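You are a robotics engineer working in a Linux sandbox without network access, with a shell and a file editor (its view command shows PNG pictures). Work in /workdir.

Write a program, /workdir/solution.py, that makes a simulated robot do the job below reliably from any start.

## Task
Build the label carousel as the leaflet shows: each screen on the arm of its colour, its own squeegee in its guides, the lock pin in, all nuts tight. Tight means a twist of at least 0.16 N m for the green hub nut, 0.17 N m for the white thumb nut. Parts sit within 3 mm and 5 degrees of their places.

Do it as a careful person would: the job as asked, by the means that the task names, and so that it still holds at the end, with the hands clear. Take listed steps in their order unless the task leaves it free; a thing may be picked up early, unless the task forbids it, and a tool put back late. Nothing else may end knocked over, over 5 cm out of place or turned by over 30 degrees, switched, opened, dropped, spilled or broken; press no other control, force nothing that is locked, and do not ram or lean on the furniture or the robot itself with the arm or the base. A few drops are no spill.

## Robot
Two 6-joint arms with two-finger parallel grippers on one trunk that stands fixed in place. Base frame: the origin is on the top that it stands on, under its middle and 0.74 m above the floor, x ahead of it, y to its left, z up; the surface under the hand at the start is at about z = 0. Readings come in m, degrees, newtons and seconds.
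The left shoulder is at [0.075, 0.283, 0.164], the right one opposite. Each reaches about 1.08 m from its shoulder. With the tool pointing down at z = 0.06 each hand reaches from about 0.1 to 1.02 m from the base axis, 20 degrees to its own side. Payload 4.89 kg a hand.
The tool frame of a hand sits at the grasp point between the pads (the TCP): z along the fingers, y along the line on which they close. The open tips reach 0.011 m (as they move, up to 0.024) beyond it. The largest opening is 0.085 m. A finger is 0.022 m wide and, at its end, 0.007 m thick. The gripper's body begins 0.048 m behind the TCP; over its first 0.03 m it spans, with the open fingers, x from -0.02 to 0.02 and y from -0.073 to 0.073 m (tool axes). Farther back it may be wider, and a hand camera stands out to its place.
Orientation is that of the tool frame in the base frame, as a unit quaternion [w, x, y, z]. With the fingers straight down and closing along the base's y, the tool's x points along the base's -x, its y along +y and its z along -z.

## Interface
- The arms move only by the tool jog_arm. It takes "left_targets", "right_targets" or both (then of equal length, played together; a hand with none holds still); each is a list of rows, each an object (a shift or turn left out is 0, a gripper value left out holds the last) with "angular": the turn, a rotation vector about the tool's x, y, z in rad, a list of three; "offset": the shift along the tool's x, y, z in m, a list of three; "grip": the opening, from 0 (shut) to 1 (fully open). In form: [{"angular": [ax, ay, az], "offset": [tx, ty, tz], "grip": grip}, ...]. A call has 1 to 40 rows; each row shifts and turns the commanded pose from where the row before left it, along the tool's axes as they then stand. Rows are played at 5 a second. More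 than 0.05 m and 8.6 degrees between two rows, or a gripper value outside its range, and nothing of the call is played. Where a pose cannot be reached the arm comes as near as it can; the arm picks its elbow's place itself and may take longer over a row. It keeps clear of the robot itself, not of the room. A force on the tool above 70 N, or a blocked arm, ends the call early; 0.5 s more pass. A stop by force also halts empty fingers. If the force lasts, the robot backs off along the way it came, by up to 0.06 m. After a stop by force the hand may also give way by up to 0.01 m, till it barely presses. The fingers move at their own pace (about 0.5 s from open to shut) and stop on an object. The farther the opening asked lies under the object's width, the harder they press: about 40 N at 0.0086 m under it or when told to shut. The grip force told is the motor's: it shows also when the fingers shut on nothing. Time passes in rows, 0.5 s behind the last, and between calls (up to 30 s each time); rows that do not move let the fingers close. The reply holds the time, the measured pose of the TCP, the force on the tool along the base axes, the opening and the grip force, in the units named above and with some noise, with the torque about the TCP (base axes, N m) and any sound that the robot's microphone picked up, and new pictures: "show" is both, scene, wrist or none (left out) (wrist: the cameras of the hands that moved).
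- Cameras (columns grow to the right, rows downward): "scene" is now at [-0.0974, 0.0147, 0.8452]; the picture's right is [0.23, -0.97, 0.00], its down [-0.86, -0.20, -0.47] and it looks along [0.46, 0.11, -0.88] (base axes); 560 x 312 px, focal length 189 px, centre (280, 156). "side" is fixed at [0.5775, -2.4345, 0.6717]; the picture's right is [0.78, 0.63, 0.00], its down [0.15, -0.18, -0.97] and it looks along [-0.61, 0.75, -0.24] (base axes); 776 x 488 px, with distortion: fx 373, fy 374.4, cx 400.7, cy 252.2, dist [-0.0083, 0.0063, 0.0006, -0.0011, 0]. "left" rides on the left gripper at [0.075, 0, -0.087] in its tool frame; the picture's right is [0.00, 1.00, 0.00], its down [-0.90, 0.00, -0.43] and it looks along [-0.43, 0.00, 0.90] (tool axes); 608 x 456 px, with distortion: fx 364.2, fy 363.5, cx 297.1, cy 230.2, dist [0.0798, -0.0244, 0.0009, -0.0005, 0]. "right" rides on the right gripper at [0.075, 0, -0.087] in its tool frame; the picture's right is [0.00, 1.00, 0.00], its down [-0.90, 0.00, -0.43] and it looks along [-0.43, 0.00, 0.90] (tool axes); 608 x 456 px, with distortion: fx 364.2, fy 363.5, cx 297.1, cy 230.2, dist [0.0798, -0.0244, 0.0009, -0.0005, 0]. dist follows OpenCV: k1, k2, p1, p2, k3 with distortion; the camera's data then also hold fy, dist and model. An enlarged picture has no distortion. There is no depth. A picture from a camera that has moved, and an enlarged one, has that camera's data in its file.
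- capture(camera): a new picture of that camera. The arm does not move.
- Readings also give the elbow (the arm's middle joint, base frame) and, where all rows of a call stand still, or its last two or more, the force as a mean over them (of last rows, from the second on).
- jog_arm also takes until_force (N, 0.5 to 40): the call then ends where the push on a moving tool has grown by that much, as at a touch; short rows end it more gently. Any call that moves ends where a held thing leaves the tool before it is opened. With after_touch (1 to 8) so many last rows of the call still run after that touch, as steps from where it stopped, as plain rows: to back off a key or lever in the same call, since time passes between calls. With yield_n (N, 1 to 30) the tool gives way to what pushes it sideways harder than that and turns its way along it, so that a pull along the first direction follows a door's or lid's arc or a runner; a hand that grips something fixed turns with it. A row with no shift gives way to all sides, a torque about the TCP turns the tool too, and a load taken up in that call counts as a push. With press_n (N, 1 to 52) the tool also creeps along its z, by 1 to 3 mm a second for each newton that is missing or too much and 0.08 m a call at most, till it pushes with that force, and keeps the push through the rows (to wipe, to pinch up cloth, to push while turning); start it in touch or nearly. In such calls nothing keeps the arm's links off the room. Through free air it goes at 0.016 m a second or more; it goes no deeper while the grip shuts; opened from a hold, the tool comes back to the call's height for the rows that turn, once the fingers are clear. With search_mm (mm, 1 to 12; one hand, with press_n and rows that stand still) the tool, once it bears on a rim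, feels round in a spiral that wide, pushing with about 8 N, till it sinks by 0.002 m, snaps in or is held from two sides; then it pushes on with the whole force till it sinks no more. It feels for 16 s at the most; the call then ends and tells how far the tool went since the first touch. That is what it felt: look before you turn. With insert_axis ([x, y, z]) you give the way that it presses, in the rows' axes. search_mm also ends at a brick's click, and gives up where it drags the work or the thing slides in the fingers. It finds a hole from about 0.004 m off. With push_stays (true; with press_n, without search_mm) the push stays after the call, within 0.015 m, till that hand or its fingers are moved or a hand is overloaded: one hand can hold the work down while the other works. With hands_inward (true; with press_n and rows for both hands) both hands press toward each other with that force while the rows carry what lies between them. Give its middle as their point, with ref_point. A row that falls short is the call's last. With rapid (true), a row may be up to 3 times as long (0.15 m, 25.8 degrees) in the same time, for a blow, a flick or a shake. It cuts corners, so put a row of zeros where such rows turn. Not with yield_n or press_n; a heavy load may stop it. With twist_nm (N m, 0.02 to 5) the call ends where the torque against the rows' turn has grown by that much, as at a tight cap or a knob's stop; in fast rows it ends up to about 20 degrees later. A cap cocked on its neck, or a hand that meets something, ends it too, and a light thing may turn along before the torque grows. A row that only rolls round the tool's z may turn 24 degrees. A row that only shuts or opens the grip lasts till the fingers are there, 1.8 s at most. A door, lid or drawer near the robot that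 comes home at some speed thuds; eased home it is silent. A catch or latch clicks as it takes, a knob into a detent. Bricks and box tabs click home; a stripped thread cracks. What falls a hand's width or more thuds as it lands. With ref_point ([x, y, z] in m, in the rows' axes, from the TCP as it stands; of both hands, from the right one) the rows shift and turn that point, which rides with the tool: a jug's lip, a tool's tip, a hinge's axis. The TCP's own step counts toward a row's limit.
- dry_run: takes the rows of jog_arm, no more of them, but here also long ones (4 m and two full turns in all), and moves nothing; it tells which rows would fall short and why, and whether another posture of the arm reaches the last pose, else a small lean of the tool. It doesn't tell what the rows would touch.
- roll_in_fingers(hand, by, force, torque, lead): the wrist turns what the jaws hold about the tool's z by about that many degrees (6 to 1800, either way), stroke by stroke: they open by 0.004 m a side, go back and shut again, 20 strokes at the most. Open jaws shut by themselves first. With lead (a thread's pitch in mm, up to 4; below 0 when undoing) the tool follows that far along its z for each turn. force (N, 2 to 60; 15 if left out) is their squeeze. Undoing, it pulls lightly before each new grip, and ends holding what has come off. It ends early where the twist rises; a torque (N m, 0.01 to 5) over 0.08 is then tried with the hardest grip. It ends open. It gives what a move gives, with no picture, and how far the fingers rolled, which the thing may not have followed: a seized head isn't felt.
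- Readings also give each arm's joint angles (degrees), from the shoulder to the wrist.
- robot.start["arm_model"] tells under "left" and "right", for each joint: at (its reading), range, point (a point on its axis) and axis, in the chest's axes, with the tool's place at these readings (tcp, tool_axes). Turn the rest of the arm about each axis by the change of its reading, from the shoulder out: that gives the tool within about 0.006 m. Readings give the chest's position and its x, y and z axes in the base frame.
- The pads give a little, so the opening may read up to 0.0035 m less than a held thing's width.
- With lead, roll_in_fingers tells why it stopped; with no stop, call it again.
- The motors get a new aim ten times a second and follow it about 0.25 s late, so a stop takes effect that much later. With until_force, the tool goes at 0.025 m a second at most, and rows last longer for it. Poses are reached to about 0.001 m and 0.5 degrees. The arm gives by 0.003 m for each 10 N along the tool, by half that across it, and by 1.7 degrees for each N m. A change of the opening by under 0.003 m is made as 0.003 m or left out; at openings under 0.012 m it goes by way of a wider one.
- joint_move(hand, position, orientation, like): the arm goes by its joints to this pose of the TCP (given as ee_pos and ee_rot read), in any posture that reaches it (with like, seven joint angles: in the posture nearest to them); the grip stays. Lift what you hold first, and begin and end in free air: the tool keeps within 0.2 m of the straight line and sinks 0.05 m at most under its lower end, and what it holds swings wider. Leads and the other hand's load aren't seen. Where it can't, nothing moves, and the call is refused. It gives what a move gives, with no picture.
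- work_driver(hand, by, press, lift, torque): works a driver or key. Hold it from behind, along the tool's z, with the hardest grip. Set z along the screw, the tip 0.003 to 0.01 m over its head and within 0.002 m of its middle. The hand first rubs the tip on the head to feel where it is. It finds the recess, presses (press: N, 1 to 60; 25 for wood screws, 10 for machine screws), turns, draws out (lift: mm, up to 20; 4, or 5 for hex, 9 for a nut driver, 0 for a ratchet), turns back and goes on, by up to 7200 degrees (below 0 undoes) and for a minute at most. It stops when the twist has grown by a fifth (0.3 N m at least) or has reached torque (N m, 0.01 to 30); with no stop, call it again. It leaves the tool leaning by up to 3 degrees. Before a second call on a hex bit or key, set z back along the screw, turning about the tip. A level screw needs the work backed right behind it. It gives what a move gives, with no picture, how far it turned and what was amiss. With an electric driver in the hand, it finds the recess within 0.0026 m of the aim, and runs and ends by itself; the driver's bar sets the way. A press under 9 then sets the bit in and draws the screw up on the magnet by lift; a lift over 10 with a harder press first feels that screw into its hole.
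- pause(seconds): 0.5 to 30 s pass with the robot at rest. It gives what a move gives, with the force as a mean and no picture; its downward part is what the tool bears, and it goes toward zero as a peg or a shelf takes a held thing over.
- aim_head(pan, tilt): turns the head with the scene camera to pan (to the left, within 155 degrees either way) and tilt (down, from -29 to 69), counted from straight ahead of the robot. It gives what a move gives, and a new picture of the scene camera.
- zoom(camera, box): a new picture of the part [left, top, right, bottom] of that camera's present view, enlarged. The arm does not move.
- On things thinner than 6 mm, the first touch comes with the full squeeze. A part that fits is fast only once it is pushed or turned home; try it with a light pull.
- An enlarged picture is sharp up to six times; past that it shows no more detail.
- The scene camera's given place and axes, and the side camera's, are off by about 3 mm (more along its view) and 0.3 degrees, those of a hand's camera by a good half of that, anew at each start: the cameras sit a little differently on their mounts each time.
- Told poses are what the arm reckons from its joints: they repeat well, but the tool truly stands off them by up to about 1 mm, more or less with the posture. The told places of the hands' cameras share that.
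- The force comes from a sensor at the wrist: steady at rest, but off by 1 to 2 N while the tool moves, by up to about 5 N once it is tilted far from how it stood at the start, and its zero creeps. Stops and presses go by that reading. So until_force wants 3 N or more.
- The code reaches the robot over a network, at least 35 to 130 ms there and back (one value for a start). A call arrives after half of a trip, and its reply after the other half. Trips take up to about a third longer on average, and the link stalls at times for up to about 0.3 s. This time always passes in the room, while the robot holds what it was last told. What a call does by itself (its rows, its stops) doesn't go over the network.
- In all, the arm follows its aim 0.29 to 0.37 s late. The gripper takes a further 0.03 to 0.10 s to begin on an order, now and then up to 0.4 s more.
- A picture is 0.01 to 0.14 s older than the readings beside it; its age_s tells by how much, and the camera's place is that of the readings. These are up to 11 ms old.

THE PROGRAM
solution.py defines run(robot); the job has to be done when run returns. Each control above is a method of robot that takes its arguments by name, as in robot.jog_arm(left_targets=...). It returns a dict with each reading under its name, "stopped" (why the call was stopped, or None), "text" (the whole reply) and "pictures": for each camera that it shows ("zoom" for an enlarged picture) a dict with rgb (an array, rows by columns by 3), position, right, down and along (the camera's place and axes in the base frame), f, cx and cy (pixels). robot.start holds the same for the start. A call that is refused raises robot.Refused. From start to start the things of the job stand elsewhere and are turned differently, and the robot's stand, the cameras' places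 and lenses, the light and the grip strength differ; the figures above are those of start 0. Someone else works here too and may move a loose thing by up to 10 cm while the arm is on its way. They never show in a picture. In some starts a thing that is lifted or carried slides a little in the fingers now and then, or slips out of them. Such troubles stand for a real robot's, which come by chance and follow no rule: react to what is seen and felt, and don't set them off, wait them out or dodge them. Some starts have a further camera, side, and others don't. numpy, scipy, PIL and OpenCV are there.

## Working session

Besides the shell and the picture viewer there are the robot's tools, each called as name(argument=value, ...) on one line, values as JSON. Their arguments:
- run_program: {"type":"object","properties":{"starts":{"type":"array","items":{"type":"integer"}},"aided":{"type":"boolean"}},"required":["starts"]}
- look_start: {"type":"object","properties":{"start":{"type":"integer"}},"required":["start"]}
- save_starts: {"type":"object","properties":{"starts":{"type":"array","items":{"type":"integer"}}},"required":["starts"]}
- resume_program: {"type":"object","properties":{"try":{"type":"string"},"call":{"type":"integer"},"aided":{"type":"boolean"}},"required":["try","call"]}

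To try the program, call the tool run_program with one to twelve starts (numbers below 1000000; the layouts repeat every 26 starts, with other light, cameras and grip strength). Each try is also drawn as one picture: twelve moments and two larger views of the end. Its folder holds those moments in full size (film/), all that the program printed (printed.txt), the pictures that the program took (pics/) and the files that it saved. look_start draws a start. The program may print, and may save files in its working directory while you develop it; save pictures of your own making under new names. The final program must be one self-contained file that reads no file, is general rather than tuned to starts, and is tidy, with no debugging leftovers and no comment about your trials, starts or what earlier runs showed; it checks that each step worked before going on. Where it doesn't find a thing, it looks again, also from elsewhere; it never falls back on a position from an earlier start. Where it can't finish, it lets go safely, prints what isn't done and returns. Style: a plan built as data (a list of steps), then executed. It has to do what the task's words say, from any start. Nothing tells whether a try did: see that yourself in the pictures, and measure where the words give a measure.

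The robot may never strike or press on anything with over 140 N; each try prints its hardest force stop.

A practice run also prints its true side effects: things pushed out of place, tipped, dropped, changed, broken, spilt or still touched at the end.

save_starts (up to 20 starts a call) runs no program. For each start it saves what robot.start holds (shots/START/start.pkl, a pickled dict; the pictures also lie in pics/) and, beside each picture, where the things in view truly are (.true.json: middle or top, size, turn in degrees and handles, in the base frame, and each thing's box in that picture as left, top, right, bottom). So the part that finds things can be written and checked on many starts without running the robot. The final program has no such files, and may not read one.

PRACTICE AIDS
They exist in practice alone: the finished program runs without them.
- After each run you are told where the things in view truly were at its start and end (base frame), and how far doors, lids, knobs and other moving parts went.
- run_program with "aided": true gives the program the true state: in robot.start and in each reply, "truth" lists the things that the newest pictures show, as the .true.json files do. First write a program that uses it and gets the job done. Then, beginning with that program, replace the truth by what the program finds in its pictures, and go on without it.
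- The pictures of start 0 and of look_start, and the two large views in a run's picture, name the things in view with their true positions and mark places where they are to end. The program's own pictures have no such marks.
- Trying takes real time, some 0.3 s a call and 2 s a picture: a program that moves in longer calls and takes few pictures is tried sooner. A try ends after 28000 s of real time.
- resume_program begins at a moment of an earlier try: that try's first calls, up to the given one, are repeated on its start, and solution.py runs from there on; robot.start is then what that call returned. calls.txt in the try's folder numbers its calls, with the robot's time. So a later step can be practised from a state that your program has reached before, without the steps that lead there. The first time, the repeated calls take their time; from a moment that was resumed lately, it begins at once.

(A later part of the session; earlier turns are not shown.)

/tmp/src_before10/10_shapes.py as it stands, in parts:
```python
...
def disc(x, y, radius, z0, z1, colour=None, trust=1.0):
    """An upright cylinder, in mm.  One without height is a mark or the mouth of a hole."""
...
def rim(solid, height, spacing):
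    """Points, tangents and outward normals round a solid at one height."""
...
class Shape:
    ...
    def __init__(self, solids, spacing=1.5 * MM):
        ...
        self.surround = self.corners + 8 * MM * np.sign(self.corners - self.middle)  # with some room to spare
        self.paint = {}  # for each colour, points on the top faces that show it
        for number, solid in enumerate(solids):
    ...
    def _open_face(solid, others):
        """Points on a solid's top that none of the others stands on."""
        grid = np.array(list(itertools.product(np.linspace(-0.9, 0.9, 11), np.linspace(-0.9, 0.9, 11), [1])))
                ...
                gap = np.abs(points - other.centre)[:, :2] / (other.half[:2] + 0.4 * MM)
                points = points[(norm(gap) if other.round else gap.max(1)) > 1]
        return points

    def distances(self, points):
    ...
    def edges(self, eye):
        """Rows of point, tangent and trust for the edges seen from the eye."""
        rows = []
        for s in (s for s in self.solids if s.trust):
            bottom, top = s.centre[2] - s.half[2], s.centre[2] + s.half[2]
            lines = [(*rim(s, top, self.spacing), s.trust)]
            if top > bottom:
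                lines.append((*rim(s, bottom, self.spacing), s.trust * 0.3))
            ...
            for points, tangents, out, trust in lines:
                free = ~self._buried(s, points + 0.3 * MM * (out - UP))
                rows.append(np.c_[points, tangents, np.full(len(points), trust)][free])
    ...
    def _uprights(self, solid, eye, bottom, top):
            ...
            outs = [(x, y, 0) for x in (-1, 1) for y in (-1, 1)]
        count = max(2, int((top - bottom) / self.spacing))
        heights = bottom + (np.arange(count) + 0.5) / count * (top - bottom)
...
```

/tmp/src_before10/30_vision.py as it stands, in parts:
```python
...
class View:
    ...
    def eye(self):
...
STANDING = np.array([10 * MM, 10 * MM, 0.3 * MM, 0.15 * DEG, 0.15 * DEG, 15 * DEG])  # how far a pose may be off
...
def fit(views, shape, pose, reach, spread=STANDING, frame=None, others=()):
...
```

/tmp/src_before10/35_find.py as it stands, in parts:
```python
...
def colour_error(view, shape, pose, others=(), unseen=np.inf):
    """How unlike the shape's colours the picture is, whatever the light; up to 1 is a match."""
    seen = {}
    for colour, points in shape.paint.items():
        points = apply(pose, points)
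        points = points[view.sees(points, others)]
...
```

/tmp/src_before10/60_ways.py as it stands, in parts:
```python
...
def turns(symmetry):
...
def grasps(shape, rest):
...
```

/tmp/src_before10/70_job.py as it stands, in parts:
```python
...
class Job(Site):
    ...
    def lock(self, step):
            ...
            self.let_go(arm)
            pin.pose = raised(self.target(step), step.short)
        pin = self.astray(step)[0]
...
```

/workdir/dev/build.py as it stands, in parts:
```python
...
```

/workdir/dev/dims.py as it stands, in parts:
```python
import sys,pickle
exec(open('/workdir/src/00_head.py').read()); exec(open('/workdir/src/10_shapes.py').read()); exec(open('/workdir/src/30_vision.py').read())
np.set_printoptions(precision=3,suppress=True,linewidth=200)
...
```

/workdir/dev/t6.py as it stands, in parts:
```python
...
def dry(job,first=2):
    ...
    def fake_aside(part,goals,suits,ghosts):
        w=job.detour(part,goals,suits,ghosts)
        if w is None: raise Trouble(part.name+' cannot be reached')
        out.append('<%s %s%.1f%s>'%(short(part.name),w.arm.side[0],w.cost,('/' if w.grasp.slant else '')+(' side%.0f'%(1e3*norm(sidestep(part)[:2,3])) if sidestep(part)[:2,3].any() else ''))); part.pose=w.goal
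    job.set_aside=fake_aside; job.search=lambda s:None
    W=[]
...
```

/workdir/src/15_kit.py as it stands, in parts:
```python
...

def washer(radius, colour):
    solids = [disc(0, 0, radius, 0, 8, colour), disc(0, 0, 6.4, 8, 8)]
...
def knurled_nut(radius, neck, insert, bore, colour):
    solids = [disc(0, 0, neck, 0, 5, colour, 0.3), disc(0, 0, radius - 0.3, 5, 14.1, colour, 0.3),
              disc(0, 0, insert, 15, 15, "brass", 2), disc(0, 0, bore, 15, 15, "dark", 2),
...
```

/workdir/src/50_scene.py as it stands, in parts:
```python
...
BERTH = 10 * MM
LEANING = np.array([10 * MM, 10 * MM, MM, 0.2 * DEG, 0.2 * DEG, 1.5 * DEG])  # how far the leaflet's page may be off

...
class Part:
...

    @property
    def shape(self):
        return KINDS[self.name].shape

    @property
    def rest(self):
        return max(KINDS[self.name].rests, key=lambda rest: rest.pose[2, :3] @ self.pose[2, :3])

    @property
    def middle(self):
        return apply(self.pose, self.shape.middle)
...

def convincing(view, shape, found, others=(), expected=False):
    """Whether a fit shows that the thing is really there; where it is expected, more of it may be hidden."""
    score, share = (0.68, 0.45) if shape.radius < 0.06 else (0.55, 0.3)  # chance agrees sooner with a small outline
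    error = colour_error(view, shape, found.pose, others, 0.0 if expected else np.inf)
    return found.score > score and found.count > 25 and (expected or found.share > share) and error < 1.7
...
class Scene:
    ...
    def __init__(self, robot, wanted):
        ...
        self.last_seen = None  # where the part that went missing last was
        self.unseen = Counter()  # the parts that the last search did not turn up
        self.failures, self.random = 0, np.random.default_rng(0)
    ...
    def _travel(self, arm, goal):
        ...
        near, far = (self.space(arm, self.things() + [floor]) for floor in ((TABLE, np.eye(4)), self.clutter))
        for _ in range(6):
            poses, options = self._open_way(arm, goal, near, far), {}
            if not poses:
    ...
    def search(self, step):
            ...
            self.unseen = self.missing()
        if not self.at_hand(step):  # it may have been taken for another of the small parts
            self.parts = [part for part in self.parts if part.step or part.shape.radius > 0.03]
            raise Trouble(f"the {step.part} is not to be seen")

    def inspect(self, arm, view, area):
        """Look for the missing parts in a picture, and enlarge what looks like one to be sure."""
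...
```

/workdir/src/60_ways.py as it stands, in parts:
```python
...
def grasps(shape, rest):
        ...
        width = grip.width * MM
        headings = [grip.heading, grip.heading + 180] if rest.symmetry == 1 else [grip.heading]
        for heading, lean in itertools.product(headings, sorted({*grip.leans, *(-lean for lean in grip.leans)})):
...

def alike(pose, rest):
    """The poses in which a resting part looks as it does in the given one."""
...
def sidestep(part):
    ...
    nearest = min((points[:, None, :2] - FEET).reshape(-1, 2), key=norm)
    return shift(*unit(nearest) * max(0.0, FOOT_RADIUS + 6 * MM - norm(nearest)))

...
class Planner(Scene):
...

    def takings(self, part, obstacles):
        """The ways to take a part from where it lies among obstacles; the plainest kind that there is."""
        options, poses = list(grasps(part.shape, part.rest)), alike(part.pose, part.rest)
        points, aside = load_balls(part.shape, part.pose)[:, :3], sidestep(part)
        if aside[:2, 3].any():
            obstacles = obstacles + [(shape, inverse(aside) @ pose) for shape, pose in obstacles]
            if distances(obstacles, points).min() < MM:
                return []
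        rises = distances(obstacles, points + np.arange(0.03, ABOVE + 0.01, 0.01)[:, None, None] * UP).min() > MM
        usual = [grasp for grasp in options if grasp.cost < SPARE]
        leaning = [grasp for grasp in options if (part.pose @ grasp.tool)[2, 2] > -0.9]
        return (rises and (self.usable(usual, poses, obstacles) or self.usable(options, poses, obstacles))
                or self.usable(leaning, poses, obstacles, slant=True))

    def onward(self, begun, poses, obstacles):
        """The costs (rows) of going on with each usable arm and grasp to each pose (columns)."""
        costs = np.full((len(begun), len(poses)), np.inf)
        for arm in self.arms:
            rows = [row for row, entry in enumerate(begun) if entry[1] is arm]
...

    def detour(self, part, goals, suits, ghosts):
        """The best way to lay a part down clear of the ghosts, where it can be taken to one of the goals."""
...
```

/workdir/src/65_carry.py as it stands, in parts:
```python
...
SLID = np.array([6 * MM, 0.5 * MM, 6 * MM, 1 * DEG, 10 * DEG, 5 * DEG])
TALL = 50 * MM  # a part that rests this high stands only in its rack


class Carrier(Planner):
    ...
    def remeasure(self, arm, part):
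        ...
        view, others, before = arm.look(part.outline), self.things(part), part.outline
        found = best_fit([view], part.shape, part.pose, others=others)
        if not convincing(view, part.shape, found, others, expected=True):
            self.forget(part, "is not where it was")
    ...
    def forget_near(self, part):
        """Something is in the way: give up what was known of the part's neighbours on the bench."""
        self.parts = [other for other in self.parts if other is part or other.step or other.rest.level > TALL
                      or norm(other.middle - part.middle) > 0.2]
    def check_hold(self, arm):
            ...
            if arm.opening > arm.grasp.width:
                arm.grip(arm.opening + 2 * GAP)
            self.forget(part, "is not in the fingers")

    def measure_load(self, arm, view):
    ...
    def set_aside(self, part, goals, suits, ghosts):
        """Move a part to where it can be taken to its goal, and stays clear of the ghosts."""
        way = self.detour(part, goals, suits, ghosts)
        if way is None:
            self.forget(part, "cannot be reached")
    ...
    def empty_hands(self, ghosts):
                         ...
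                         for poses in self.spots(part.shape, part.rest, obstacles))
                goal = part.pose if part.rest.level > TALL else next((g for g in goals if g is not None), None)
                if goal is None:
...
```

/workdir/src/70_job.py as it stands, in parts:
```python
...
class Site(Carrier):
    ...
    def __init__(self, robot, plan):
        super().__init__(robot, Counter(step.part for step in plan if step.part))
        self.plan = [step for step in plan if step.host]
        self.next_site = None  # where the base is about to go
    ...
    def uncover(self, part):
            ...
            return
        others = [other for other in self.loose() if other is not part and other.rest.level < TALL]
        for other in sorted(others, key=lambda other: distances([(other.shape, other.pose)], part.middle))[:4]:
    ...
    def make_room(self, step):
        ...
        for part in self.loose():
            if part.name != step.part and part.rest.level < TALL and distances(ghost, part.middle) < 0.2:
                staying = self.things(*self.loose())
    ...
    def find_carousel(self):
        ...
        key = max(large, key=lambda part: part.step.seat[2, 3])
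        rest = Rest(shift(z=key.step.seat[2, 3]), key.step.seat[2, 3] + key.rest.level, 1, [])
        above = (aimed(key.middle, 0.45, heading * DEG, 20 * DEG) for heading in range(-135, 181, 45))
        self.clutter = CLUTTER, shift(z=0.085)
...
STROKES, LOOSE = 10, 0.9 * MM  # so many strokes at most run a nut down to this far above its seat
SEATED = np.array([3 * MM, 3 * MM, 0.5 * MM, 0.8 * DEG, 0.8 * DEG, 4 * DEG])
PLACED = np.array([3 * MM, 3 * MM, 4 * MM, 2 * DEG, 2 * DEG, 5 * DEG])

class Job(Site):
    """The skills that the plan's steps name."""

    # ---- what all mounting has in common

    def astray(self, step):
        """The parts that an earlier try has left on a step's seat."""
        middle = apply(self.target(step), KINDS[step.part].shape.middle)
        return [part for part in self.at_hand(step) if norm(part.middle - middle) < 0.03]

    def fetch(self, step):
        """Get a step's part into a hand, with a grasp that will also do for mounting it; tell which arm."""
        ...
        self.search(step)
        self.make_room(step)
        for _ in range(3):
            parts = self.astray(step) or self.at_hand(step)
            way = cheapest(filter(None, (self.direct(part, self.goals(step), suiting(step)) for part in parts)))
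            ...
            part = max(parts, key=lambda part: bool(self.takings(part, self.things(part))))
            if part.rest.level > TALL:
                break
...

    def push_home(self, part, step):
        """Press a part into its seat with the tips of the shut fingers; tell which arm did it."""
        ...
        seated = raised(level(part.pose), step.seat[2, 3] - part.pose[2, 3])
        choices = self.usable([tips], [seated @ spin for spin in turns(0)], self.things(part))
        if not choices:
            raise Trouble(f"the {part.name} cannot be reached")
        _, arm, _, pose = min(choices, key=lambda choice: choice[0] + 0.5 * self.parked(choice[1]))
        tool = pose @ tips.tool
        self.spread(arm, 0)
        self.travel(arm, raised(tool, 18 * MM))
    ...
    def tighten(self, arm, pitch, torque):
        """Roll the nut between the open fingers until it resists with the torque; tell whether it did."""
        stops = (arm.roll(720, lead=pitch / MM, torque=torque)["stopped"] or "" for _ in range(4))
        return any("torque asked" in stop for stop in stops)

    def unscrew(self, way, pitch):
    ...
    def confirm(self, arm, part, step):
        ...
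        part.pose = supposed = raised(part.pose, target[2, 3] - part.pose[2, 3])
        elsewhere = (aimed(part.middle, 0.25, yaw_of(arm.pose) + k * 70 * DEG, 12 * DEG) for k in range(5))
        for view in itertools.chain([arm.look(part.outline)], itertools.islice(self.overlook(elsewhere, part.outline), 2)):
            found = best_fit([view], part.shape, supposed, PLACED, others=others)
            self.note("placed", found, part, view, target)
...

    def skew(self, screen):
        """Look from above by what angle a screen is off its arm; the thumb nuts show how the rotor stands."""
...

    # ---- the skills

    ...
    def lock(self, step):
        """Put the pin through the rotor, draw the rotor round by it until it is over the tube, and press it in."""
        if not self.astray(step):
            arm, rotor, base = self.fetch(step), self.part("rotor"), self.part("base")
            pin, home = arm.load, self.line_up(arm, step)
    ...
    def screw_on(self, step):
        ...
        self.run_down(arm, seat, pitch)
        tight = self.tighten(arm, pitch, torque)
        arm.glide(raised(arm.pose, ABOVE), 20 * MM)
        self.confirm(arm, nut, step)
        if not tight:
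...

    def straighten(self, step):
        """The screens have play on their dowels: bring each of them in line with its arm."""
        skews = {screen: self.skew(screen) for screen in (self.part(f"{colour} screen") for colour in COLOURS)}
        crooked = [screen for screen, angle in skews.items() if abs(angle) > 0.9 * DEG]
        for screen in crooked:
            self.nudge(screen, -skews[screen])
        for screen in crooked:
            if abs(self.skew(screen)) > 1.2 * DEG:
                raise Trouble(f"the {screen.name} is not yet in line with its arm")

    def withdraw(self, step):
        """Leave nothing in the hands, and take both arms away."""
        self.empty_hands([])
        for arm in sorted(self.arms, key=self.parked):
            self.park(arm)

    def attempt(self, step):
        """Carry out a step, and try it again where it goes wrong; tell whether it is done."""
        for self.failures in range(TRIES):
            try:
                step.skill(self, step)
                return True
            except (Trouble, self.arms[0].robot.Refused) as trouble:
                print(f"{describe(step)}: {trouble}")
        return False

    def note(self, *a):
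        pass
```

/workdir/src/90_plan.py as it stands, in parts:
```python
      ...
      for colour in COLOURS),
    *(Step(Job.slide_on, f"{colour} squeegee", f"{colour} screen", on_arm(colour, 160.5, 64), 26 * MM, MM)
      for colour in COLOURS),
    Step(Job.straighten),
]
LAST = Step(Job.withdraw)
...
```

```bash
cd /workdir && grep -H '  check black screen' runs/02[145]_*/log.txt | grep OK | awk '{for(i=1;i<=NF;i++) if($i=="score" && $(i+1)<0.8) print}' | cut -c1-170; python dev/mont.py /tmp/m.png 3 500 runs/025_start97/o419_*.jpg runs/025_start97/o423_*.jpg runs/025_start97/o432_*.jpg; cat dev/plan_lib.py dev/map.py dev/t7.py
```

```text
runs/021_start84/log.txt:[807 t1630 c186]   check black screen (-94.6 266.1 62.1 yaw -7.3 lean 0.0) score 0.65 n 371 col 0.63 OK
runs/024_start32/log.txt:[807 t1584 c162]   check black screen (155.8 228.1 61.9 yaw -105.1 lean 0.0) score 0.78 n 416 col 0.43 OK
runs/025_start97/log.txt:[419 t690 c74]   check black screen (244.5 611.5 0.1 yaw 161.3 lean 0.0) score 0.56 n 317 col 0.34 OK
runs/025_start97/log.txt:[428 t711 c86]   check black screen (246.2 610.7 0.2 yaw 160.2 lean 0.0) score 0.60 n 341 col 0.27 OK
runs/025_start97/log.txt:[437 t732 c97]   check black screen (245.0 610.8 -0.0 yaw 160.0 lean 0.1) score 0.57 n 318 col 0.25 OK
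runs/025_start97/log.txt:[569 t1063 c222]   check black screen (244.9 611.1 -0.1 yaw 160.0 lean 0.0) score 0.61 n 316 col 0.21 OK
runs/025_start97/log.txt:[592 t1122 c246]   check black screen (244.1 610.8 0.0 yaw 160.0 lean 0.0) score 0.68 n 181 col 0.36 OK
runs/025_start97/log.txt:[596 t1132 c250]   check black screen (245.3 611.2 -0.1 yaw 160.3 lean 0.1) score 0.61 n 213 col 0.21 OK
runs/025_start97/log.txt:[605 t1145 c256]   check black screen (245.2 610.9 -0.0 yaw 160.0 lean 0.1) score 0.56 n 311 col 0.26 OK
runs/025_start97/log.txt:[645 t1236 c285]   check black screen (244.0 611.4 0.0 yaw 161.3 lean 0.0) score 0.67 n 295 col 0.35 OK
runs/025_start97/log.txt:[659 t1268 c300]   check black screen (242.5 608.8 -0.0 yaw 155.2 lean 0.0) score 0.58 n 218 col 0.18 OK
runs/025_start97/log.txt:[690 t1338 c330]   check black screen (241.6 612.8 -0.1 yaw 162.7 lean 0.1) score 0.63 n 232 col 0.66 OK
runs/025_start97/log.txt:[750 t1488 c379]   check black screen (247.2 610.8 -0.2 yaw 161.2 lean 0.1) score 0.55 n 293 col 0.25 OK
exec(open('/workdir/dev/lib.py').read()); exec(open('/workdir/dev/truth.py').read())
OFF={'red':-51,'black':-17,'yellow':17,'blue':51}
def truth_of(n):
    T={}
    for f in glob.glob(f'/workdir/shots/{n}/pics/*.true.json'):
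        for t in json.load(open(f))['things']: T.setdefault((t['name'],tuple(t['centre'])),t)
    return list(T.values())
def room_of(T):
    r=np.mean([np.array(t['centre'][:2])-[OFF[t['name'].split()[1]]/1000,0] for t in T if 'squeegee' in t['name']],0); return flat(*r)
class Fake:
    def __init__(s,n): s.start=load(f'/workdir/shots/{n}/start.pkl')
exec(open('/workdir/dev/replay.py').read())
def layout(n):
    job=Job(Fake(n),PLAN); load_state(job,'/workdir/dev/states/%d.pkl'%n); job.part('base').step=PLAN[1]; return job
COL=dict(white=(255,255,255),metal=(170,170,170),slate=(110,100,100),black=(20,20,20),yellow=(0,220,240),red=(30,30,220),blue=(220,100,30),green=(40,190,40),orange=(0,120,255),wood=(120,180,215),brass=(30,170,200),dark=(0,0,0))
def draw(job,S=0.62,ghosts=True):
    im=np.full((int(850*S),int(900*S),3),(70,85,70),np.uint8); o=job.room[:2,3]
    def px(p): return np.c_[(o[1]+0.65-p[:,1])*1e3*S,(o[0]+0.28-p[:,0])*1e3*S].astype(np.int32)
    def put(shape,pose,default,fill=True):
        for s in shape.solids:
            if s.half[2]==0 and not s.colour: continue
            p=np.vstack([rim(s,s.centre[2]+k*s.half[2],0.003)[0] for k in (-1,1)]); h=cv2.convexHull(px(apply(pose,p)))
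            cv2.fillConvexPoly(im,h,COL.get(s.colour,default)) if fill else cv2.polylines(im,[h],True,default,1)
    for sh,po in job.surroundings(): put(sh,po,(150,110,150),False)
    for sh,po in job.fixtures(): put(sh,po,(150,110,150))
    for p in job.parts: put(p.shape,p.pose,(140,140,140))
    if ghosts:
        for sh,po in job.ghosts():
            if sh.radius>0.06: put(Shape(sh.solids[:2]),po,(255,200,120),False)
    return im
if __name__=='__main__':
    ims=[]
    for n in map(int,sys.argv[1:]): im=draw(layout(n)); cv2.putText(im,str(n),(8,28),0,0.9,(255,255,255),2); ims.append(im)
    while len(ims)%3: ims.append(ims[0]*0)
    cv2.imwrite('/tmp/m.png',np.vstack([np.hstack(ims[i:i+3]) for i in range(0,len(ims),3)]))
exec(open('/workdir/dev/t6.py').read().split("if __name__")[0])
def culprit(job,arm,tool,opening,obst):
    q=arm.chain.solve(tool)
    if not np.isfinite(q).all(): return 'noIK'
    if arm.chain.margin(q)[0]<0: return 'range'
    out=[]
    for sh,po in job.surroundings()+obst+[(TABLE,np.eye(4))]:
        sp=job.space(arm,[],opening); sp.obstacles=Space(arm.chain,sp.hand,[(sh,po)],sp.other_arm).obstacles; sp.other_arm=(sp.other_arm[0]+5,sp.other_arm[1])
        c=sp.clearance(q)[0]
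        if c<=0: out.append('%s%.0f'%(([k for k in KINDS if KINDS[k].shape is sh]+[k for k in ('WALLS','LEAFLET','ROBOT_FRAME','TABLE') if globals()[k] is sh]+['fix'])[0],c*1e3))
    sp=job.space(arm,[],opening); sp.obstacles=[]; c=sp.clearance(q)[0]
    if c<=0: out.append('arms%.0f'%(c*1e3))
    return '+'.join(out) or 'ok'
def why(job,part,poses=None):
    for arm in job.arms:
        for g in grasps(part.shape,part.rest):
            r=[(culprit(job,arm,p@g.tool,g.width+2*GAP,job.things(part)),culprit(job,arm,raised(p@g.tool,ABOVE),g.width+2*GAP,job.things(part))) for p in (poses or alike(part.pose,part.rest))[::3 if not part.rest.symmetry else 1]]
            print('  ',arm.side,P(part.pose@g.tool),'; '.join(a+'/'+b for a,b in r)[:230])
def getjob(f):
    n=int(f.split('start')[1].split('/')[0]); job=Job(Fake(n%26),PLAN); load_state(job,'/workdir/runs/'+f); job.part('base').step=PLAN[1]; return job
if __name__=='__main__':
    job=getjob(sys.argv[1]); print('room',P(job.room)); part=job.part(sys.argv[2]); print(part.middle*1e3,[(p.name,(p.middle[:2]*1e3).round().tolist()) for p in job.parts if norm(p.middle-part.middle)<0.15]); why(job,part)
```

View /tmp/m.png

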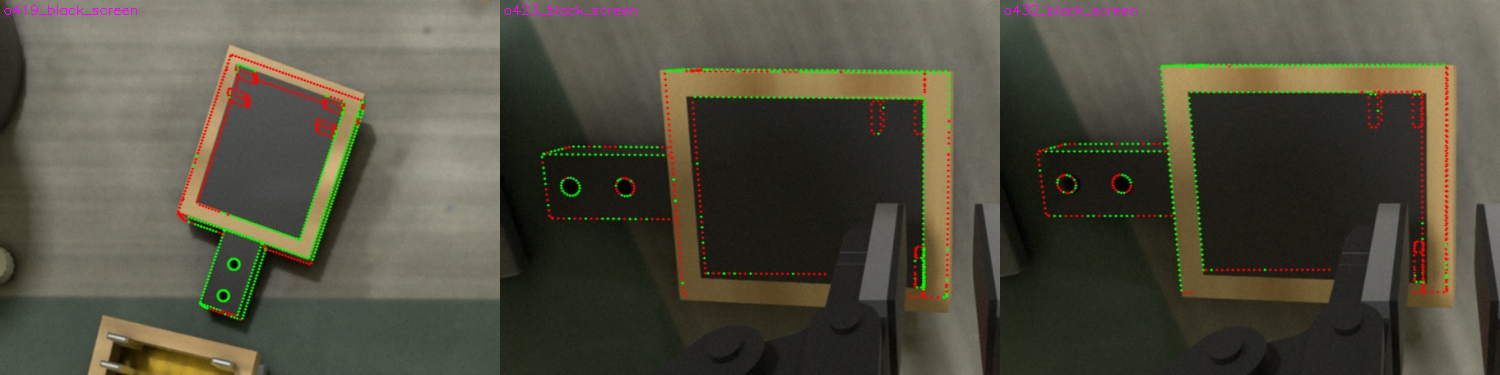

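```bash
cd /workdir && for r in runs/02[145]_*; do echo -n "$r: "; grep SKEW $r/log.txt | head -4 | awk '{printf "%s ",$NF}'; echo; done; cat runs/031_start72/log.txt | grep -v check | cut -c1-170 | head -70; grep -H '  check collar' runs/02[145]_*/log.txt | grep OK | awk '{for(i=1;i<=NF;i++) if($i=="score" && $(i+1)<0.85) print}' | cut -c1-150
```

```text
runs/021_start53: 
runs/021_start71: 
runs/021_start84: 
runs/021_start89: 
runs/024_start115: 
runs/024_start32: 
runs/024_start39: 
runs/024_start43: 
runs/024_start55: 
runs/024_start74: 
runs/025_start44: 1.02 -0.99 -0.21 -0.41 
runs/025_start65: 1.31 1.22 1.24 0.50 
runs/025_start69: 
runs/025_start72: 0.34 -2.24 -1.63 -1.13 
runs/025_start77: 
runs/025_start97: 
[776 t1486 c0]      > dry_run {} every row is in reach
[778 t1490 c1] nut (387.1 317.5 78.0 yaw -1.3 lean 0.0) 0.943685326343626
[779 t1490 c1]      > dry_run {} every row is in reach
[787 t1503 c1]      > dry_run {} every row is in reach
[789 t1512 c5] SKEW red screen -1.92
[791 t1517 c5]      > dry_run {} every row is in reach
[794 t1520 c5]      > dry_run {} every row is in reach
[799 t1529 c5] gripped (424.8 272.1 92.5 yaw 89.3 lean 0.2) open 9.2 F [ 0.  -0.7 -0.1] M [-0.02, 0.02, 0.03] q6 -89
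[801 t1531 c5] turned (426.7 272.8 92.7 yaw 91.6 lean 0.6) open 8.8 F [ 0.2 -0.2 -0.2] M [0.03, 0.03, -0.01] q6 -87
[804 t1534 c5]      > dry_run {} every row is in reach
[807 t1538 c10]      > dry_run {} every row is in reach
[809 t1548 c14] SKEW red screen -0.67
[812 t1554 c14]      > dry_run {} every row is in reach
[814 t1558 c14] nut (389.1 317.8 78.0 yaw -1.3 lean 0.0) 0.9483442851976511
[815 t1558 c14]      > dry_run {} every row is in reach
[818 t1578 c14]      > roll_in_fingers {'hand': 'left', 'by': 720, 'lead': 1.0, 'torque': 0.25} fingers rolled: 101.0 | strokes: 3 | stopped: the twist at the wrist rose 
[820 t1580 c14]      > dry_run {} every row is in reach
[822 t1584 c18] SKEW red screen -0.95
[824 t1589 c18]      > dry_run {} every row is in reach
[826 t1595 c18] nut (446.6 379.2 78.0 yaw 15.0 lean 0.0) 0.9434042361611685
[827 t1595 c18]      > dry_run {} every row is in reach
[835 t1607 c18]      > dry_run {} every row is in reach
[837 t1615 c22] SKEW blue screen -1.53
[839 t1620 c22]      > dry_run {} every row is in reach
[842 t1626 c22]      > dry_run {} every row is in reach
[846 t1632 c22] gripped (492.2 342.7 92.9 yaw -179.2 lean 0.7) open 8.8 F [ 0.4  0.6 -0.1] M [-0.07, 0.02, 0.01] q6 -7
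[848 t1635 c22] turned (494.2 344.1 92.4 yaw -177.7 lean 0.3) open 8.8 F [-1.6 -0.2 -0.5] M [-0.01, -0.08, 0.07] q6 -5
[851 t1638 c22]      > dry_run {} every row is in reach
[853 t1644 c24] SKEW blue screen -0.20
[856 t1648 c24]      > dry_run {} every row is in reach
[858 t1654 c24] nut (446.6 380.3 78.0 yaw 15.0 lean 0.0) 0.940830648622483
[859 t1654 c24]      > dry_run {} every row is in reach
[863 t1676 c24]      > roll_in_fingers {'hand': 'left', 'by': 720, 'lead': 1.0, 'torque': 0.25} fingers rolled: 78.0 | strokes: 3 | stopped: the twist at the wrist rose t
[865 t1678 c24]      > dry_run {} every row is in reach
[867 t1681 c27] SKEW blue screen -0.34
runs/024_start39/log.txt:[48 t80 c23]   check collar (304.0 -91.8 -0.0 yaw 0.0 lean 0.0) score 0.77 n 30 col 0.20 OK
runs/024_start39/log.txt:[480 t922 c384]   check collar (512.1 -92.4 0.0 yaw 0.2 lean 0.0) score 0.70 n 27 col 1.54 OK
runs/024_start39/log.txt:[681 t1212 c520]   check collar (309.3 -92.6 -0.0 yaw -21.3 lean 0.0) score 0.81 n 26 col 0.46 OK
runs/024_start39/log.txt:[863 t1496 c655]   check collar (304.4 -84.6 -0.0 yaw 0.0 lean 0.0) score 0.77 n 26 col 0.55 OK
runs/024_start39/log.txt:[1044 t1761 c780]   check collar (297.9 -84.3 0.0 yaw -0.0 lean 0.0) score 0.74 n 36 col 0.54 OK
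runs/024_start39/log.txt:[1309 t2156 c967]   check collar (303.0 -91.2 -0.0 yaw 0.0 lean 0.0) score 0.78 n 37 col 0.59 OK
runs/024_start39/log.txt:[1466 t2381 c1072]   check collar (363.2 320.2 0.0 yaw 0.0 lean 0.0) score 0.73 n 30 col 1.19 OK
runs/024_start39/log.txt:[1751 t2818 c1268]   check collar (303.0 -91.1 -0.0 yaw 0.0 lean 0.0) score 0.76 n 41 col 0.52 OK
runs/024_start39/log.txt:[2019 t3236 c1472]   check collar (367.1 319.9 0.0 yaw -0.0 lean 0.0) score 0.72 n 27 col 0.97 OK
runs/024_start39/log.txt:[2325 t3685 c1685]   check collar (302.9 -91.0 -0.0 yaw 0.0 lean 0.0) score 0.76 n 41 col 0.55 OK
runs/024_start39/log.txt:[2577 t4074 c1852]   check collar (303.2 -90.9 -0.0 yaw 21.3 lean 0.0) score 0.80 n 35 col 0.52 OK
runs/024_start39/log.txt:[2931 t4589 c2073]   check collar (510.4 -93.2 -0.0 yaw 10.7 lean 0.0) score 0.77 n 27 col 1.58 OK
```

```bash
cd /workdir && cat > /tmp/e2.py <<'EOF'
exec(open('/workdir/dev/ed.py').read())
# shapes: paint just under the top faces, seams seen from below
sub('src/10_shapes.py','''        self.paint = {}  # for each colour, points on the top faces that show it''','''        self.paint = {}  # for each colour, points that show it''')
sub('src/10_shapes.py','''        """Points on a solid's top that none of the others stands on."""''','''        """Points just under a solid's top, where none of the others stands on it."""''')
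sub('src/10_shapes.py','''gap.max(1)) > 1]
        return points
''','''gap.max(1)) > 1]
        return points - min(solid.half[2], 3 * MM) * UP
''')
sub('src/10_shapes.py','''        rows = []
        for s in (s for s in self.solids if s.trust):
            bottom, top = s.centre[2] - s.half[2], s.centre[2] + s.half[2]
            lines = [(*rim(s, top, self.spacing), s.trust)]
            if top > bottom:''','''        rows, up = [], 1 if unit(eye - self.middle)[2] > -0.7 else -1
        for s in (s for s in self.solids if s.trust):
            bottom, top = s.centre[2] - up * s.half[2], s.centre[2] + up * s.half[2]
            lines = [(*rim(s, top, self.spacing), s.trust)]
            if top != bottom:''')
sub('src/10_shapes.py','(out - UP))','(out - up * UP))')
sub('src/10_shapes.py','count = max(2, int((top - bottom) / self.spacing))','count = max(2, int(abs(top - bottom) / self.spacing))')
sub('src/15_kit.py','''    solids = [disc(0, 0, neck, 0, 5, colour, 0.3), disc(0, 0, radius - 0.3, 5, 14.1, colour, 0.3),''','''    solids = [disc(0, 0, neck, 0, 5, colour, 0.3), disc(0, 0, radius - 0.3, 5, 14.1, colour, 0.3),''')
sub('src/35_find.py','''    seen = {}
    for colour, points in shape.paint.items():
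''','''    seen, shown = {}, None if lean_of(pose) < 30 * DEG else 1  # a part that is not upright shows only its first colour
    for colour, points in itertools.islice(shape.paint.items(), shown):
''')
# scene
sub('src/50_scene.py','''LEANING = ''','''LEDGES = (0.0, 30 * MM, 65 * MM)  # the heights about which a fallen part is searched for
TUMBLED = np.array([10 * MM, 10 * MM, 10 * MM, 5 * DEG, 5 * DEG, 15 * DEG])  # how far such a part's pose may be off
LEANING = ''')
sub('src/50_scene.py','''    @property
    def middle(self):''','''    @property
    def racked(self):
        return self.rest is KINDS[self.name].rests[0] and "squeegee" in self.name

    @property
    def perched(self):
        return abs(self.pose[2, 3] - self.rest.pose[2, 3]) > 2 * MM

    @property
    def middle(self):''')
sub('src/50_scene.py','''def convincing(view''','''def rivals(view, one, another):
    """Whether two parts of one colour and about one size would show in the same place of a picture."""
    sights = unit(np.array([one.middle, another.middle]) - view.eye) * norm(one.middle - view.eye)
    return (one.shape.solids[0].colour == another.shape.solids[0].colour
            and 0.7 < one.shape.radius / another.shape.radius < 1.4
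            and norm(sights[0] - sights[1]) < 0.7 * one.shape.radius)


def convincing(view''')
sub('src/50_scene.py','''    score, share = (0.68, 0.45) if shape.radius < 0.06 else (0.55, 0.3)  # chance agrees sooner with a small outline
''','''    score = 0.55 if shape is BASE.shape else 0.68  # the base's grey edges are faint
    share = 0.45 if shape.radius < 0.06 else 0.3  # chance agrees sooner with a small outline
''')
sub('src/50_scene.py','''        self.unseen = Counter()''','''        self.fallen = set()  # the names of parts that may lie anyhow
        self.unseen = Counter()''')
sub('src/50_scene.py','''        if not self.at_hand(step):  # it may have been taken for another of the small parts
''','''        if not self.at_hand(step):  # it may have fallen over, or have been taken for another of the small parts
            self.fallen.add(step.part)
''')
between('src/50_scene.py','    def inspect(self',None,'''    def locate(self, view, part, others):
        """Fit a loose part as lying plainly on the bench or, if it has fallen and that shows better, anyhow."""
        found = best_fit([view], part.shape, part.pose, others=others)
        if part.name in self.fallen:
            freer = best_fit([view], part.shape, found.pose, TUMBLED, others=others)
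            return freer if freer.score > found.score + (-0.02 if part.perched else 0.05) else found
        return found

    def guesses(self, view, name, area):
        """Where a part may lie by the look of a picture: each guess with its merit."""
        (shape, _, rests), solid = KINDS[name], self.surroundings() + self.fixtures()
        rests, ledges, spread = (rests, LEDGES, TUMBLED) if name in self.fallen else (rests[:1], LEDGES[:1], STANDING)
        for rest, ledge in itertools.product(rests, ledges):
            for pose in candidates(view, shape, on_ledge(rest, ledge), *area, 14):
                heart = apply(pose, [shape.middle, shape.solids[0].centre]) + 4 * MM * UP
                borne = not ledge or distances(self.things(), heart).min() < shape.radius + 0.02
                if borne and distances(solid, heart).min() > -6 * MM and colour_error(view, shape, pose) < 2.2:
                    found = fit([view], shape, pose, 3 * MM, spread)
                    error = colour_error(view, shape, found.pose)
                    if found.score > 0.45 and found.share > 0.25 and error < 1.8:
                        yield found.score - 0.2 * error - ledge, Part(name, found.pose)

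    def clashes(self, view, guess):
        return [part for part in self.parts if overlap(guess, part) or rivals(view, guess, part)]

    def admits(self, view, guess):
        """Whether a guess is of a missing part, and clashes at most with much smaller loose ones."""
        return guess.name in self.missing() and all(
            not part.step and part.shape.radius < 0.7 * guess.shape.radius for part in self.clashes(view, guess))

    def inspect(self, arm, view, area):
        """Look for the missing parts in a picture, and enlarge what looks like one to be sure."""
        guesses = [guess for name in self.missing() for guess in self.guesses(view, name, area)]
        guesses = [guess for _, guess in sorted(guesses, key=lambda guess: -guess[0])]
        while guesses := [guess for guess in guesses if self.admits(view, guess)]:
            group = [guess for guess in guesses if rivals(view, guesses[0], guess)][:6]
            close, proven = arm.look(np.vstack([guess.outline for guess in group])), []
            for guess in group:
                guesses.remove(guess)
                others = self.things(*self.clashes(view, guess)) + [(shape, np.eye(4)) for shape in ROBOT_FRAME]
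                found = self.locate(close, guess, others)
                guess.pose = found.pose
                if convincing(close, guess.shape, found, others) and self.admits(view, guess):
                    proven.append((found.score - 0.03 * guess.perched, guess))
            if proven:
                best = max(proven, key=lambda entry: entry[0])[1]
                self.parts = [part for part in self.parts if part not in self.clashes(view, best)] + [best]


''')
sub('src/15_kit.py','''def washer(''','''def on_ledge(rest, height):
    return rest._replace(pose=raised(rest.pose, height), level=rest.level + height)


def washer(''')
# ways
sub('src/60_ways.py','if rest.symmetry == 1 else [grip.heading]','if rest.symmetry == 1 or rest.then else [grip.heading]')
sub('src/60_ways.py','FOOT_RADIUS + 6 * MM','FOOT_RADIUS + 2 * MM')
sub('src/60_ways.py','''def alike(pose''','''def sets_down(grasp, rest):
    """Whether the hand stays over the bench with the part in a rest."""
    balls = hand_balls(grasp.width + 2 * GAP)
    return (apply(rest.pose @ grasp.tool, balls[:, :3])[:, 2] > balls[:, 3] + balls[:, 4]).all()


def alike(pose''')
between('src/60_ways.py','    def takings(self','    def onward(','''    def takings(self, part, obstacles):
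        """The ways to take a part from where it lies among obstacles; the plainest kind that there is."""
        options, poses = list(grasps(part.shape, part.rest)), alike(part.pose, part.rest)
        aside = sidestep(part)
        points = load_balls(part.shape, aside @ part.pose)[:, :3]
        if aside[:2, 3].any() and distances(obstacles, points).min() < MM:
            return []
        rises = distances(obstacles, points + np.arange(0.03, ABOVE + 0.01, 0.01)[:, None, None] * UP).min() > MM
        usual = [grasp for grasp in options if grasp.cost < SPARE]
        leaning = [grasp for grasp in options if (part.pose @ grasp.tool)[2, 2] > -0.9]
        for kind, slant in [(usual, False), (options, False)] * int(rises) + [(leaning, True)]:
            ways = [(cost, arm, grasp, pose) for cost, arm, grasp, pose in self.usable(kind, poses, obstacles, slant)
                    if not aside[:2, 3].any() or self.table(arm, [grasp], [aside @ pose], obstacles, slant) < np.inf]
            if ways:
                return ways
        return []

''')
between('src/60_ways.py','    def detour(self',None,'''    def detour(self, part, rest, goals, suits, ghosts):
        """The best way to lay a part down in a rest, clear of the ghosts, where it can be taken toward the goals."""
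        now, ways = self.things(part), []
        begun = sorted((entry for entry in self.takings(part, now) if sets_down(entry[2], rest)),
                       key=lambda entry: entry[0])[:12]
        options = [grasp for grasp in grasps(part.shape, rest)
                   if (sets_down(grasp, rest.then) if rest.then else suits(grasp))]
        if rest.then:
            ending = [(0.0, arm, grasp) for arm in self.arms for grasp in options]
        else:
            ending = self.usable(options, goals, now)
        for count, poses in enumerate(self.spots(part.shape, rest, now + ghosts) if begun and ending else []):
            spun = [same for pose in poses for same in alike(pose, rest)[::1 if rest.symmetry else 2]]
            onward = self.onward(ending, spun, now + ghosts).min(0).reshape(len(poses), -1).min(1)
            costs = self.onward(begun, spun, now) + np.repeat(onward, len(spun) // len(poses))
            row, column = np.unravel_index(costs.argmin(), costs.shape)
            if np.isfinite(costs[row, column]):
                ways.append(Way(costs[row, column], begun[row][1], part, *begun[row][2:], spun[column]))
            if len(ways) >= 5 or count >= 60:
                break
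        return cheapest(ways)


''')
# carry
sub('src/65_carry.py','''TALL = 50 * MM  # a part that rests this high stands only in its rack
''','')
sub('src/65_carry.py','found = best_fit([view], part.shape, part.pose, others=others)\n        if not convincing','found = self.locate(view, part, others)\n        if not convincing')
sub('src/65_carry.py','other.rest.level > TALL','other.racked')
sub('src/65_carry.py','part.pose if part.rest.level > TALL else','part.pose if part.racked else')
sub('src/65_carry.py','''                arm.grip(arm.opening + 2 * GAP)
''','''                arm.grip(arm.opening + 2 * GAP)
            self.fallen.add(part.name)
''')
sub('src/65_carry.py','''        """Move a part to where it can be taken to its goal, and stays clear of the ghosts."""
        way = self.detour(part, goals, suits, ghosts)
''','''        """Move a part to where it can be taken to its goal and stays clear of the ghosts; turn it over if need be."""
        ways = (self.detour(part, rest, goals, suits, ghosts) for rest in (part.rest.then, part.rest) if rest)
        way = next(filter(None, ways), None)
''')
# job
sub('src/70_job.py','other.rest.level < TALL','not other.racked')
sub('src/70_job.py','part.rest.level < TALL and','not part.racked and')
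sub('src/70_job.py','if part.rest.level > TALL:','if part.racked:')
sub('src/70_job.py','self.plan = [step for step in plan if step.host]','self.plan = [step for step in plan if step.part and step.host]')
sub('src/70_job.py','''        rest = Rest(shift(z=key.step.seat[2, 3]), key.step.seat[2, 3] + key.rest.level, 1, [])
''','''        rest = on_ledge(key.rest, key.step.seat[2, 3])
''')
sub('src/70_job.py','''    """The skills that the plan's steps name."""

''','''    """The skills that the plan's steps name."""

    def __init__(self, robot, plan):
        super().__init__(robot, plan)
        self.eased = set()  # the nuts that have been loosened for a while

''')
between('src/70_job.py','    def fetch(self','        self.make_room(step)','''    def check_seat(self, step):
        """A part that went missing over its seat may have fallen into place."""
        part = Part(step.part, raised(self.target(step), step.entry / 2 if step.thread else step.short))
        if step.part in self.missing() and self.last_seen is not None and norm((part.middle - self.last_seen)[:2]) < 0.06:
            for view in itertools.islice(self.overlook(round_about(part, 0), part.outline), 2):
                found = best_fit([view], part.shape, part.pose, PLACED, others=self.things())
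                if convincing(view, part.shape, found, self.things()):
                    return self.parts.append(Part(step.part, found.pose))

    def fetch(self, step):
        """Get a step's part into a hand, with a grasp that will also do for mounting it; tell which arm."""
        for arm in self.arms:
            if arm.load and arm.offers > 0:
                self.check_hold(arm)
                return arm
        self.empty_hands(self.ghosts())
        self.check_seat(step)
        self.search(step)
''')
sub('src/70_job.py','''        for _ in range(3):
            parts = self.astray''','''        for _ in range(6):
            parts = self.astray''')
sub('src/70_job.py','''class Job(Site):''','''def round_about(part, heading):
    """Poses of the tool from which its camera looks at a part, beginning at a heading."""
    return (aimed(part.middle, 0.25, heading + k * 70 * DEG, 12 * DEG) for k in range(5))


class Job(Site):''')
sub('src/70_job.py','''        elsewhere = (aimed(part.middle, 0.25, yaw_of(arm.pose) + k * 70 * DEG, 12 * DEG) for k in range(5))
        for view in itertools.chain([arm.look(part.outline)], itertools.islice(self.overlook(elsewhere, part.outline), 2)):
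''','''        elsewhere = self.overlook(round_about(part, yaw_of(arm.pose)), part.outline)
        for view in itertools.chain([arm.look(part.outline)], itertools.islice(elsewhere, 2)):
''')
sub('src/70_job.py','''    def push_home(self, part, step):''','''    def choose(self, part, options, poses):
        """The best arm and grasp for a part on the carousel at one of some poses, and the tool's pose for that."""
        choices = self.usable(options, poses, self.things(part))
        if not choices:
            raise Trouble(f"the {part.name} cannot be reached")
        _, arm, grasp, pose = min(choices, key=lambda choice: choice[0] + 0.5 * self.parked(choice[1]))
        return arm, grasp, pose @ grasp.tool

    def push_home(self, part, step):''')
sub('src/70_job.py','''        choices = self.usable([tips], [seated @ spin for spin in turns(0)], self.things(part))
        if not choices:
            raise Trouble(f"the {part.name} cannot be reached")
        _, arm, _, pose = min(choices, key=lambda choice: choice[0] + 0.5 * self.parked(choice[1]))
        tool = pose @ tips.tool
''','''        arm, _, tool = self.choose(part, [tips], [seated @ spin for spin in turns(0)])
''')
between('src/70_job.py','    def skew(self','    # ---- the skills','''    # ---- taking the play out of the carousel

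    def bearing(self, screen):
        """Look from above how a screen lies, and tell how the rotor is turned, which the thumb nuts show."""
        nuts, base = [part for part in self.parts if part.name == "thumb nut"], self.part("base").pose
        above = [level(base) @ turn("z", heading * DEG) @ aimed([0.23 * distance, 0, 0.08], distance, 0, 20 * DEG)
                 for distance in (0.45, 0.35) for heading in (45, -45, 135, -135, 0, 90, -90, 180)]
        for view in self.overlook(above, np.vstack([part.outline for part in (screen, *nuts)])):
            seen = []
            for part in (screen, *nuts):
                found = best_fit([view], part.shape, part.pose, others=self.things(part))
                if convincing(view, part.shape, found, self.things(part)):
                    part.pose = found.pose
                    seen.append(part)
            if screen in seen and len(seen) > 3:
                seats, places = np.transpose([(complex(*nut.step.seat[:2, 3]), complex(*nut.pose[:2, 3]))
                                              for nut in seen[1:]])
                return np.angle(np.vdot(seats - seats.mean(), places))
        raise Trouble(f"the {screen.name} is not to be seen")

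    def skew(self, screen):
        """By what angle a screen is off its arm."""
        rotor = self.bearing(screen)
        return wrap(yaw_of(screen.pose) - yaw_of(screen.step.seat) - rotor)

    def straddle(self, part, options, poses):
        """Bring open fingers round a part on the carousel; tell the arm and its grasp."""
        arm, grasp, tool = self.choose(part, options, poses)
        self.spread(arm, grasp.width + 2 * GAP)
        self.travel(arm, raised(tool, 45 * MM))
        found = best_fit([arm.look(part.outline)], part.shape, part.pose, others=self.things(part))
        if found.score > 0.6:
            tool, part.pose = slid(part.pose, found.pose) @ tool, found.pose
        arm.glide(raised(tool, 25 * MM))
        if arm.feel(tool, 5 * MM, 5):
            arm.glide(raised(tool, ABOVE), 20 * MM)
            raise Trouble(f"the fingers do not get round the {part.name}")
        return arm, grasp

    def straddle_nut(self, nut):
        return self.straddle(nut, list(filter(upright_grasp, grasps(nut.shape, nut.rest))), alike(level(nut.pose), nut.rest))

    def ease(self, nut):
        arm, grasp = self.straddle_nut(nut)
        self.eased.add(nut)
        back, on = self.free_turn(arm, arm.opening)
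        ahead = np.clip(back + EASING, 0, on)
        arm.spin(ahead)
        arm.grip(grasp.width - 10 * MM)
        arm.spin(max(back - ahead, -EASING), nut.step.thread[0])
        arm.grip(grasp.width + 2 * GAP)
        arm.glide(raised(arm.pose, ABOVE), 20 * MM)

    def swing(self, screen, angle, pivot):
        """Take a screen by a side wall, and turn it about the point of its arm that lies so far out."""
        poses = [raised(screen.pose, 2 * MM) @ shift(x) for x in (-0.01, 0, 0.012)]
        arm, grasp = self.straddle(screen, wall_grasps(screen), poses)
        arm.grip(grasp.width - 6 * MM)
        motion = screen.pose @ shift(pivot) @ turn("z", angle) @ shift(-pivot) @ inverse(screen.pose)
        arm.feel(motion @ arm.pose, MM, 12)
        screen.pose = motion @ screen.pose
        arm.grip(grasp.width + 2 * GAP)
        arm.glide(raised(arm.pose, ABOVE), 20 * MM)

''')
sub('src/70_job.py','''def round_about(''','''def wall_grasps(screen):
    return [grasp for grasp in grasps(screen.shape, screen.rest) if abs(grasp.tool[1, 3] * grasp.tool[1, 1]) > 0.035]


def round_about(''')
sub('src/70_job.py','''SEATED = ''','''EASING = 100 * DEG  # a nut that is turned back this far no longer clamps
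SEATED = ''')
between('src/70_job.py','    def straighten(self','    def withdraw(','''    def straighten(self, step):
        """A screen has play on its dowels: if its nut has dragged it round, ease that, swing it back and tighten."""
        screen = self.part(step.host)
        nut = next(part for part in self.mounted() if part.step.host == step.host)
        for _ in range(4 if self.failures < 3 else 0):
            skew = self.skew(screen)
            if abs(skew) < (0.6 if nut in self.eased else 1.1) * DEG:
                break
            if nut in self.eased:
                self.swing(screen, -1.2 * skew, 50 * MM)
            else:
                self.ease(nut)
        if nut in self.eased:
            if not self.tighten(self.straddle_nut(nut)[0], *nut.step.thread):
                raise Trouble(f"the {nut.name} does not become tight")
            self.eased.remove(nut)

    def centre(self, step):
        """The rotor has play on the lock pin: swing it, by a screen, until it stands in line with the base."""
        screens = [self.part(f"{colour} screen") for colour in COLOURS]
        screen = min(screens, key=lambda screen: min(
            (way[0] for way in self.usable(wall_grasps(screen), [screen.pose], self.things(screen))), default=np.inf))
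        for _ in range(3 if self.failures < 3 else 0):
            angle = wrap(yaw_of(self.part("base").pose) - self.bearing(screen))
            self.note("centre", angle / DEG)
            if abs(angle) < 0.5 * DEG:
                break
            self.swing(screen, np.clip(angle, -2 * DEG, 2 * DEG), 0.0)

''')
sub('src/70_job.py','''        """Roll the nut between the open fingers until it resists with the torque; tell whether it did."""
        stops = (arm.roll(720, lead=pitch / MM, torque=torque)["stopped"] or "" for _ in range(4))
        return any("torque asked" in stop for stop in stops)
''','''        """Roll the nut between the open fingers until it resists with the torque, and rise; tell whether it did."""
        stops = (arm.roll(720, lead=pitch / MM, torque=torque)["stopped"] or "" for _ in range(4))
        tight = any("torque asked" in stop for stop in stops)
        arm.glide(raised(arm.pose, ABOVE), 20 * MM)
        return tight
''')
sub('src/70_job.py','''        tight = self.tighten(arm, pitch, torque)
        arm.glide(raised(arm.pose, ABOVE), 20 * MM)
''','''        tight = self.tighten(arm, pitch, torque)
''')
sub('src/70_job.py','''        if not self.astray(step):
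            arm, rotor''','''        self.check_seat(step)
        if not any(lean_of(pin.pose) < 15 * DEG for pin in self.astray(step) if pin is not None):
            arm, rotor''')
sub('src/70_job.py',' for pin in self.astray(step) if pin is not None):',' for pin in self.astray(step)):')
sub('src/90_plan.py','''    *(Step(Job.slide_on, f"{colour} squeegee"''','''    *(Step(Job.straighten, host=f"{colour} screen") for colour in COLOURS),
    *(Step(Job.slide_on, f"{colour} squeegee"''')
sub('src/90_plan.py','    Step(Job.straighten),\n','    Step(Job.centre),\n')
EOF
python /tmp/e2.py && python dev/build.py && python dev/lint.py; python --version
```

```text
2301 lines
undefined set()
unknown attrs {('self', 'name')}
unused {'_', 'run'}
long [(1905, 122), (2123, 125)]
Python 3.13.15
```

```bash
cd /workdir && cat > /tmp/e3.py <<'EOF'
exec(open('/workdir/dev/ed.py').read())
sub('src/70_job.py','''        if not any(lean_of(pin.pose) < 15 * DEG for pin in self.astray(step)):
''','''        started = any(lean_of(pin.pose) < 15 * DEG for pin in self.astray(step))
        if not started or self.failures % 3 == 0:
''')
sub('src/70_job.py','pin.pose = raised(self.target(step), step.short)','pin.pose[:2, 3] = self.target(step)[:2, 3]')
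sub('src/70_job.py','''        if step.part in self.missing() and self.last_seen is not None and norm((part.middle - self.last_seen)[:2]) < 0.06:
''','''        lost = step.part in self.missing() and self.last_seen is not None
        if lost and norm((part.middle - self.last_seen)[:2]) < 0.06:
''')
sub('src/70_job.py','''        return self.straddle(nut, list(filter(upright_grasp, grasps(nut.shape, nut.rest))), alike(level(nut.pose), nut.rest))
''','''        options = list(filter(upright_grasp, grasps(nut.shape, nut.rest)))
        return self.straddle(nut, options, alike(level(nut.pose), nut.rest))
''')
sub('dev/t6.py',"w=job.detour(part,goals,suits,ghosts)","w=next(filter(None,(job.detour(part,r,goals,suits,ghosts) for r in (part.rest.then,part.rest) if r)),None)")
sub('dev/t6.py',"job.search=lambda s:None","job.search=lambda s:None; job.check_seat=lambda s:None")
EOF
python /tmp/e3.py; python dev/build.py; cat dev/lib.py
cat > /tmp/a.py <<'EOF'
exec(open('/workdir/dev/t7.py').read().split("if __name__=='__main__':\n    job=getjob")[0])
run='025_start97'
print([n for n in numbers(run) if 400<n<440],[n for n in numbers(run) if 40<n<66])
job=getjob(run+'/state_11.pkl'); job.parts=[p for p in job.parts if p.name!='black screen']; job.fallen.add('black screen')
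area=apply(job.room, [[*corner, 0] for corner in zip(*BENCH)])[:, :2]
for n in numbers(run):
    if 405<n<440:
        v=getview(run,n)
        if v.f<400:
            t=time.time(); gs=sorted(job.guesses(v,'black screen',area),key=lambda g:-g[0]); print(n,'%.1fs'%(time.time()-t))
            for m,g in gs[:7]:
                s=''
                for k in (419,423,432):
                    c=getview(run,k); f=job.locate(c,g,[]); s+=' | %.2f z%.0f l%.1f %s'%(f.score,f.pose[2,3]*1e3,lean_of(f.pose)/DEG,convincing(c,g.shape,f))
                    if g is gs[0][1]: overlay('b',c,g.shape,f.pose)
                print('  %.2f'%m,P(g.pose),'%.0f'%(lean_of(g.pose)/DEG),s)
for n in range(26):
    job=layout(n); solid=job.surroundings()+job.fixtures()
    print(n,min((round(1e3*distances(solid,apply(p.pose,[p.shape.middle,p.shape.solids[0].centre])+4*MM*UP).min()),p.name) for p in job.parts if not p.racked),end='; ')
EOF
python /tmp/a.py
```

```text
2304 lines
import glob,pickle,json,os,sys,time
for _f in sorted(glob.glob('/workdir/src/*.py')): exec(compile(open(_f).read(),_f,'exec'))
np.set_printoptions(precision=3,suppress=True,linewidth=200)
def load(n): return pickle.load(open(n,'rb'))Traceback (most recent call last):
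  File "/tmp/a.py", line 1, in <module>
    exec(open('/workdir/dev/t7.py').read().split("if __name__=='__main__':\n    job=getjob")[0])
    ~~~~^^^^^^^^^^^^^^^^^^^^^^^^^^^^^^^^^^^^^^^^^^^^^^^^^^^^^^^^^^^^^^^^^^^^^^^^^^^^^^^^^^^^^^^^
  File "<string>", line 1, in <module>
  File "<string>", line 2
    exec(open('/workdir/dev/map.py').read().split("
                                                  ^
SyntaxError: unterminated string literal (detected at line 2)
```

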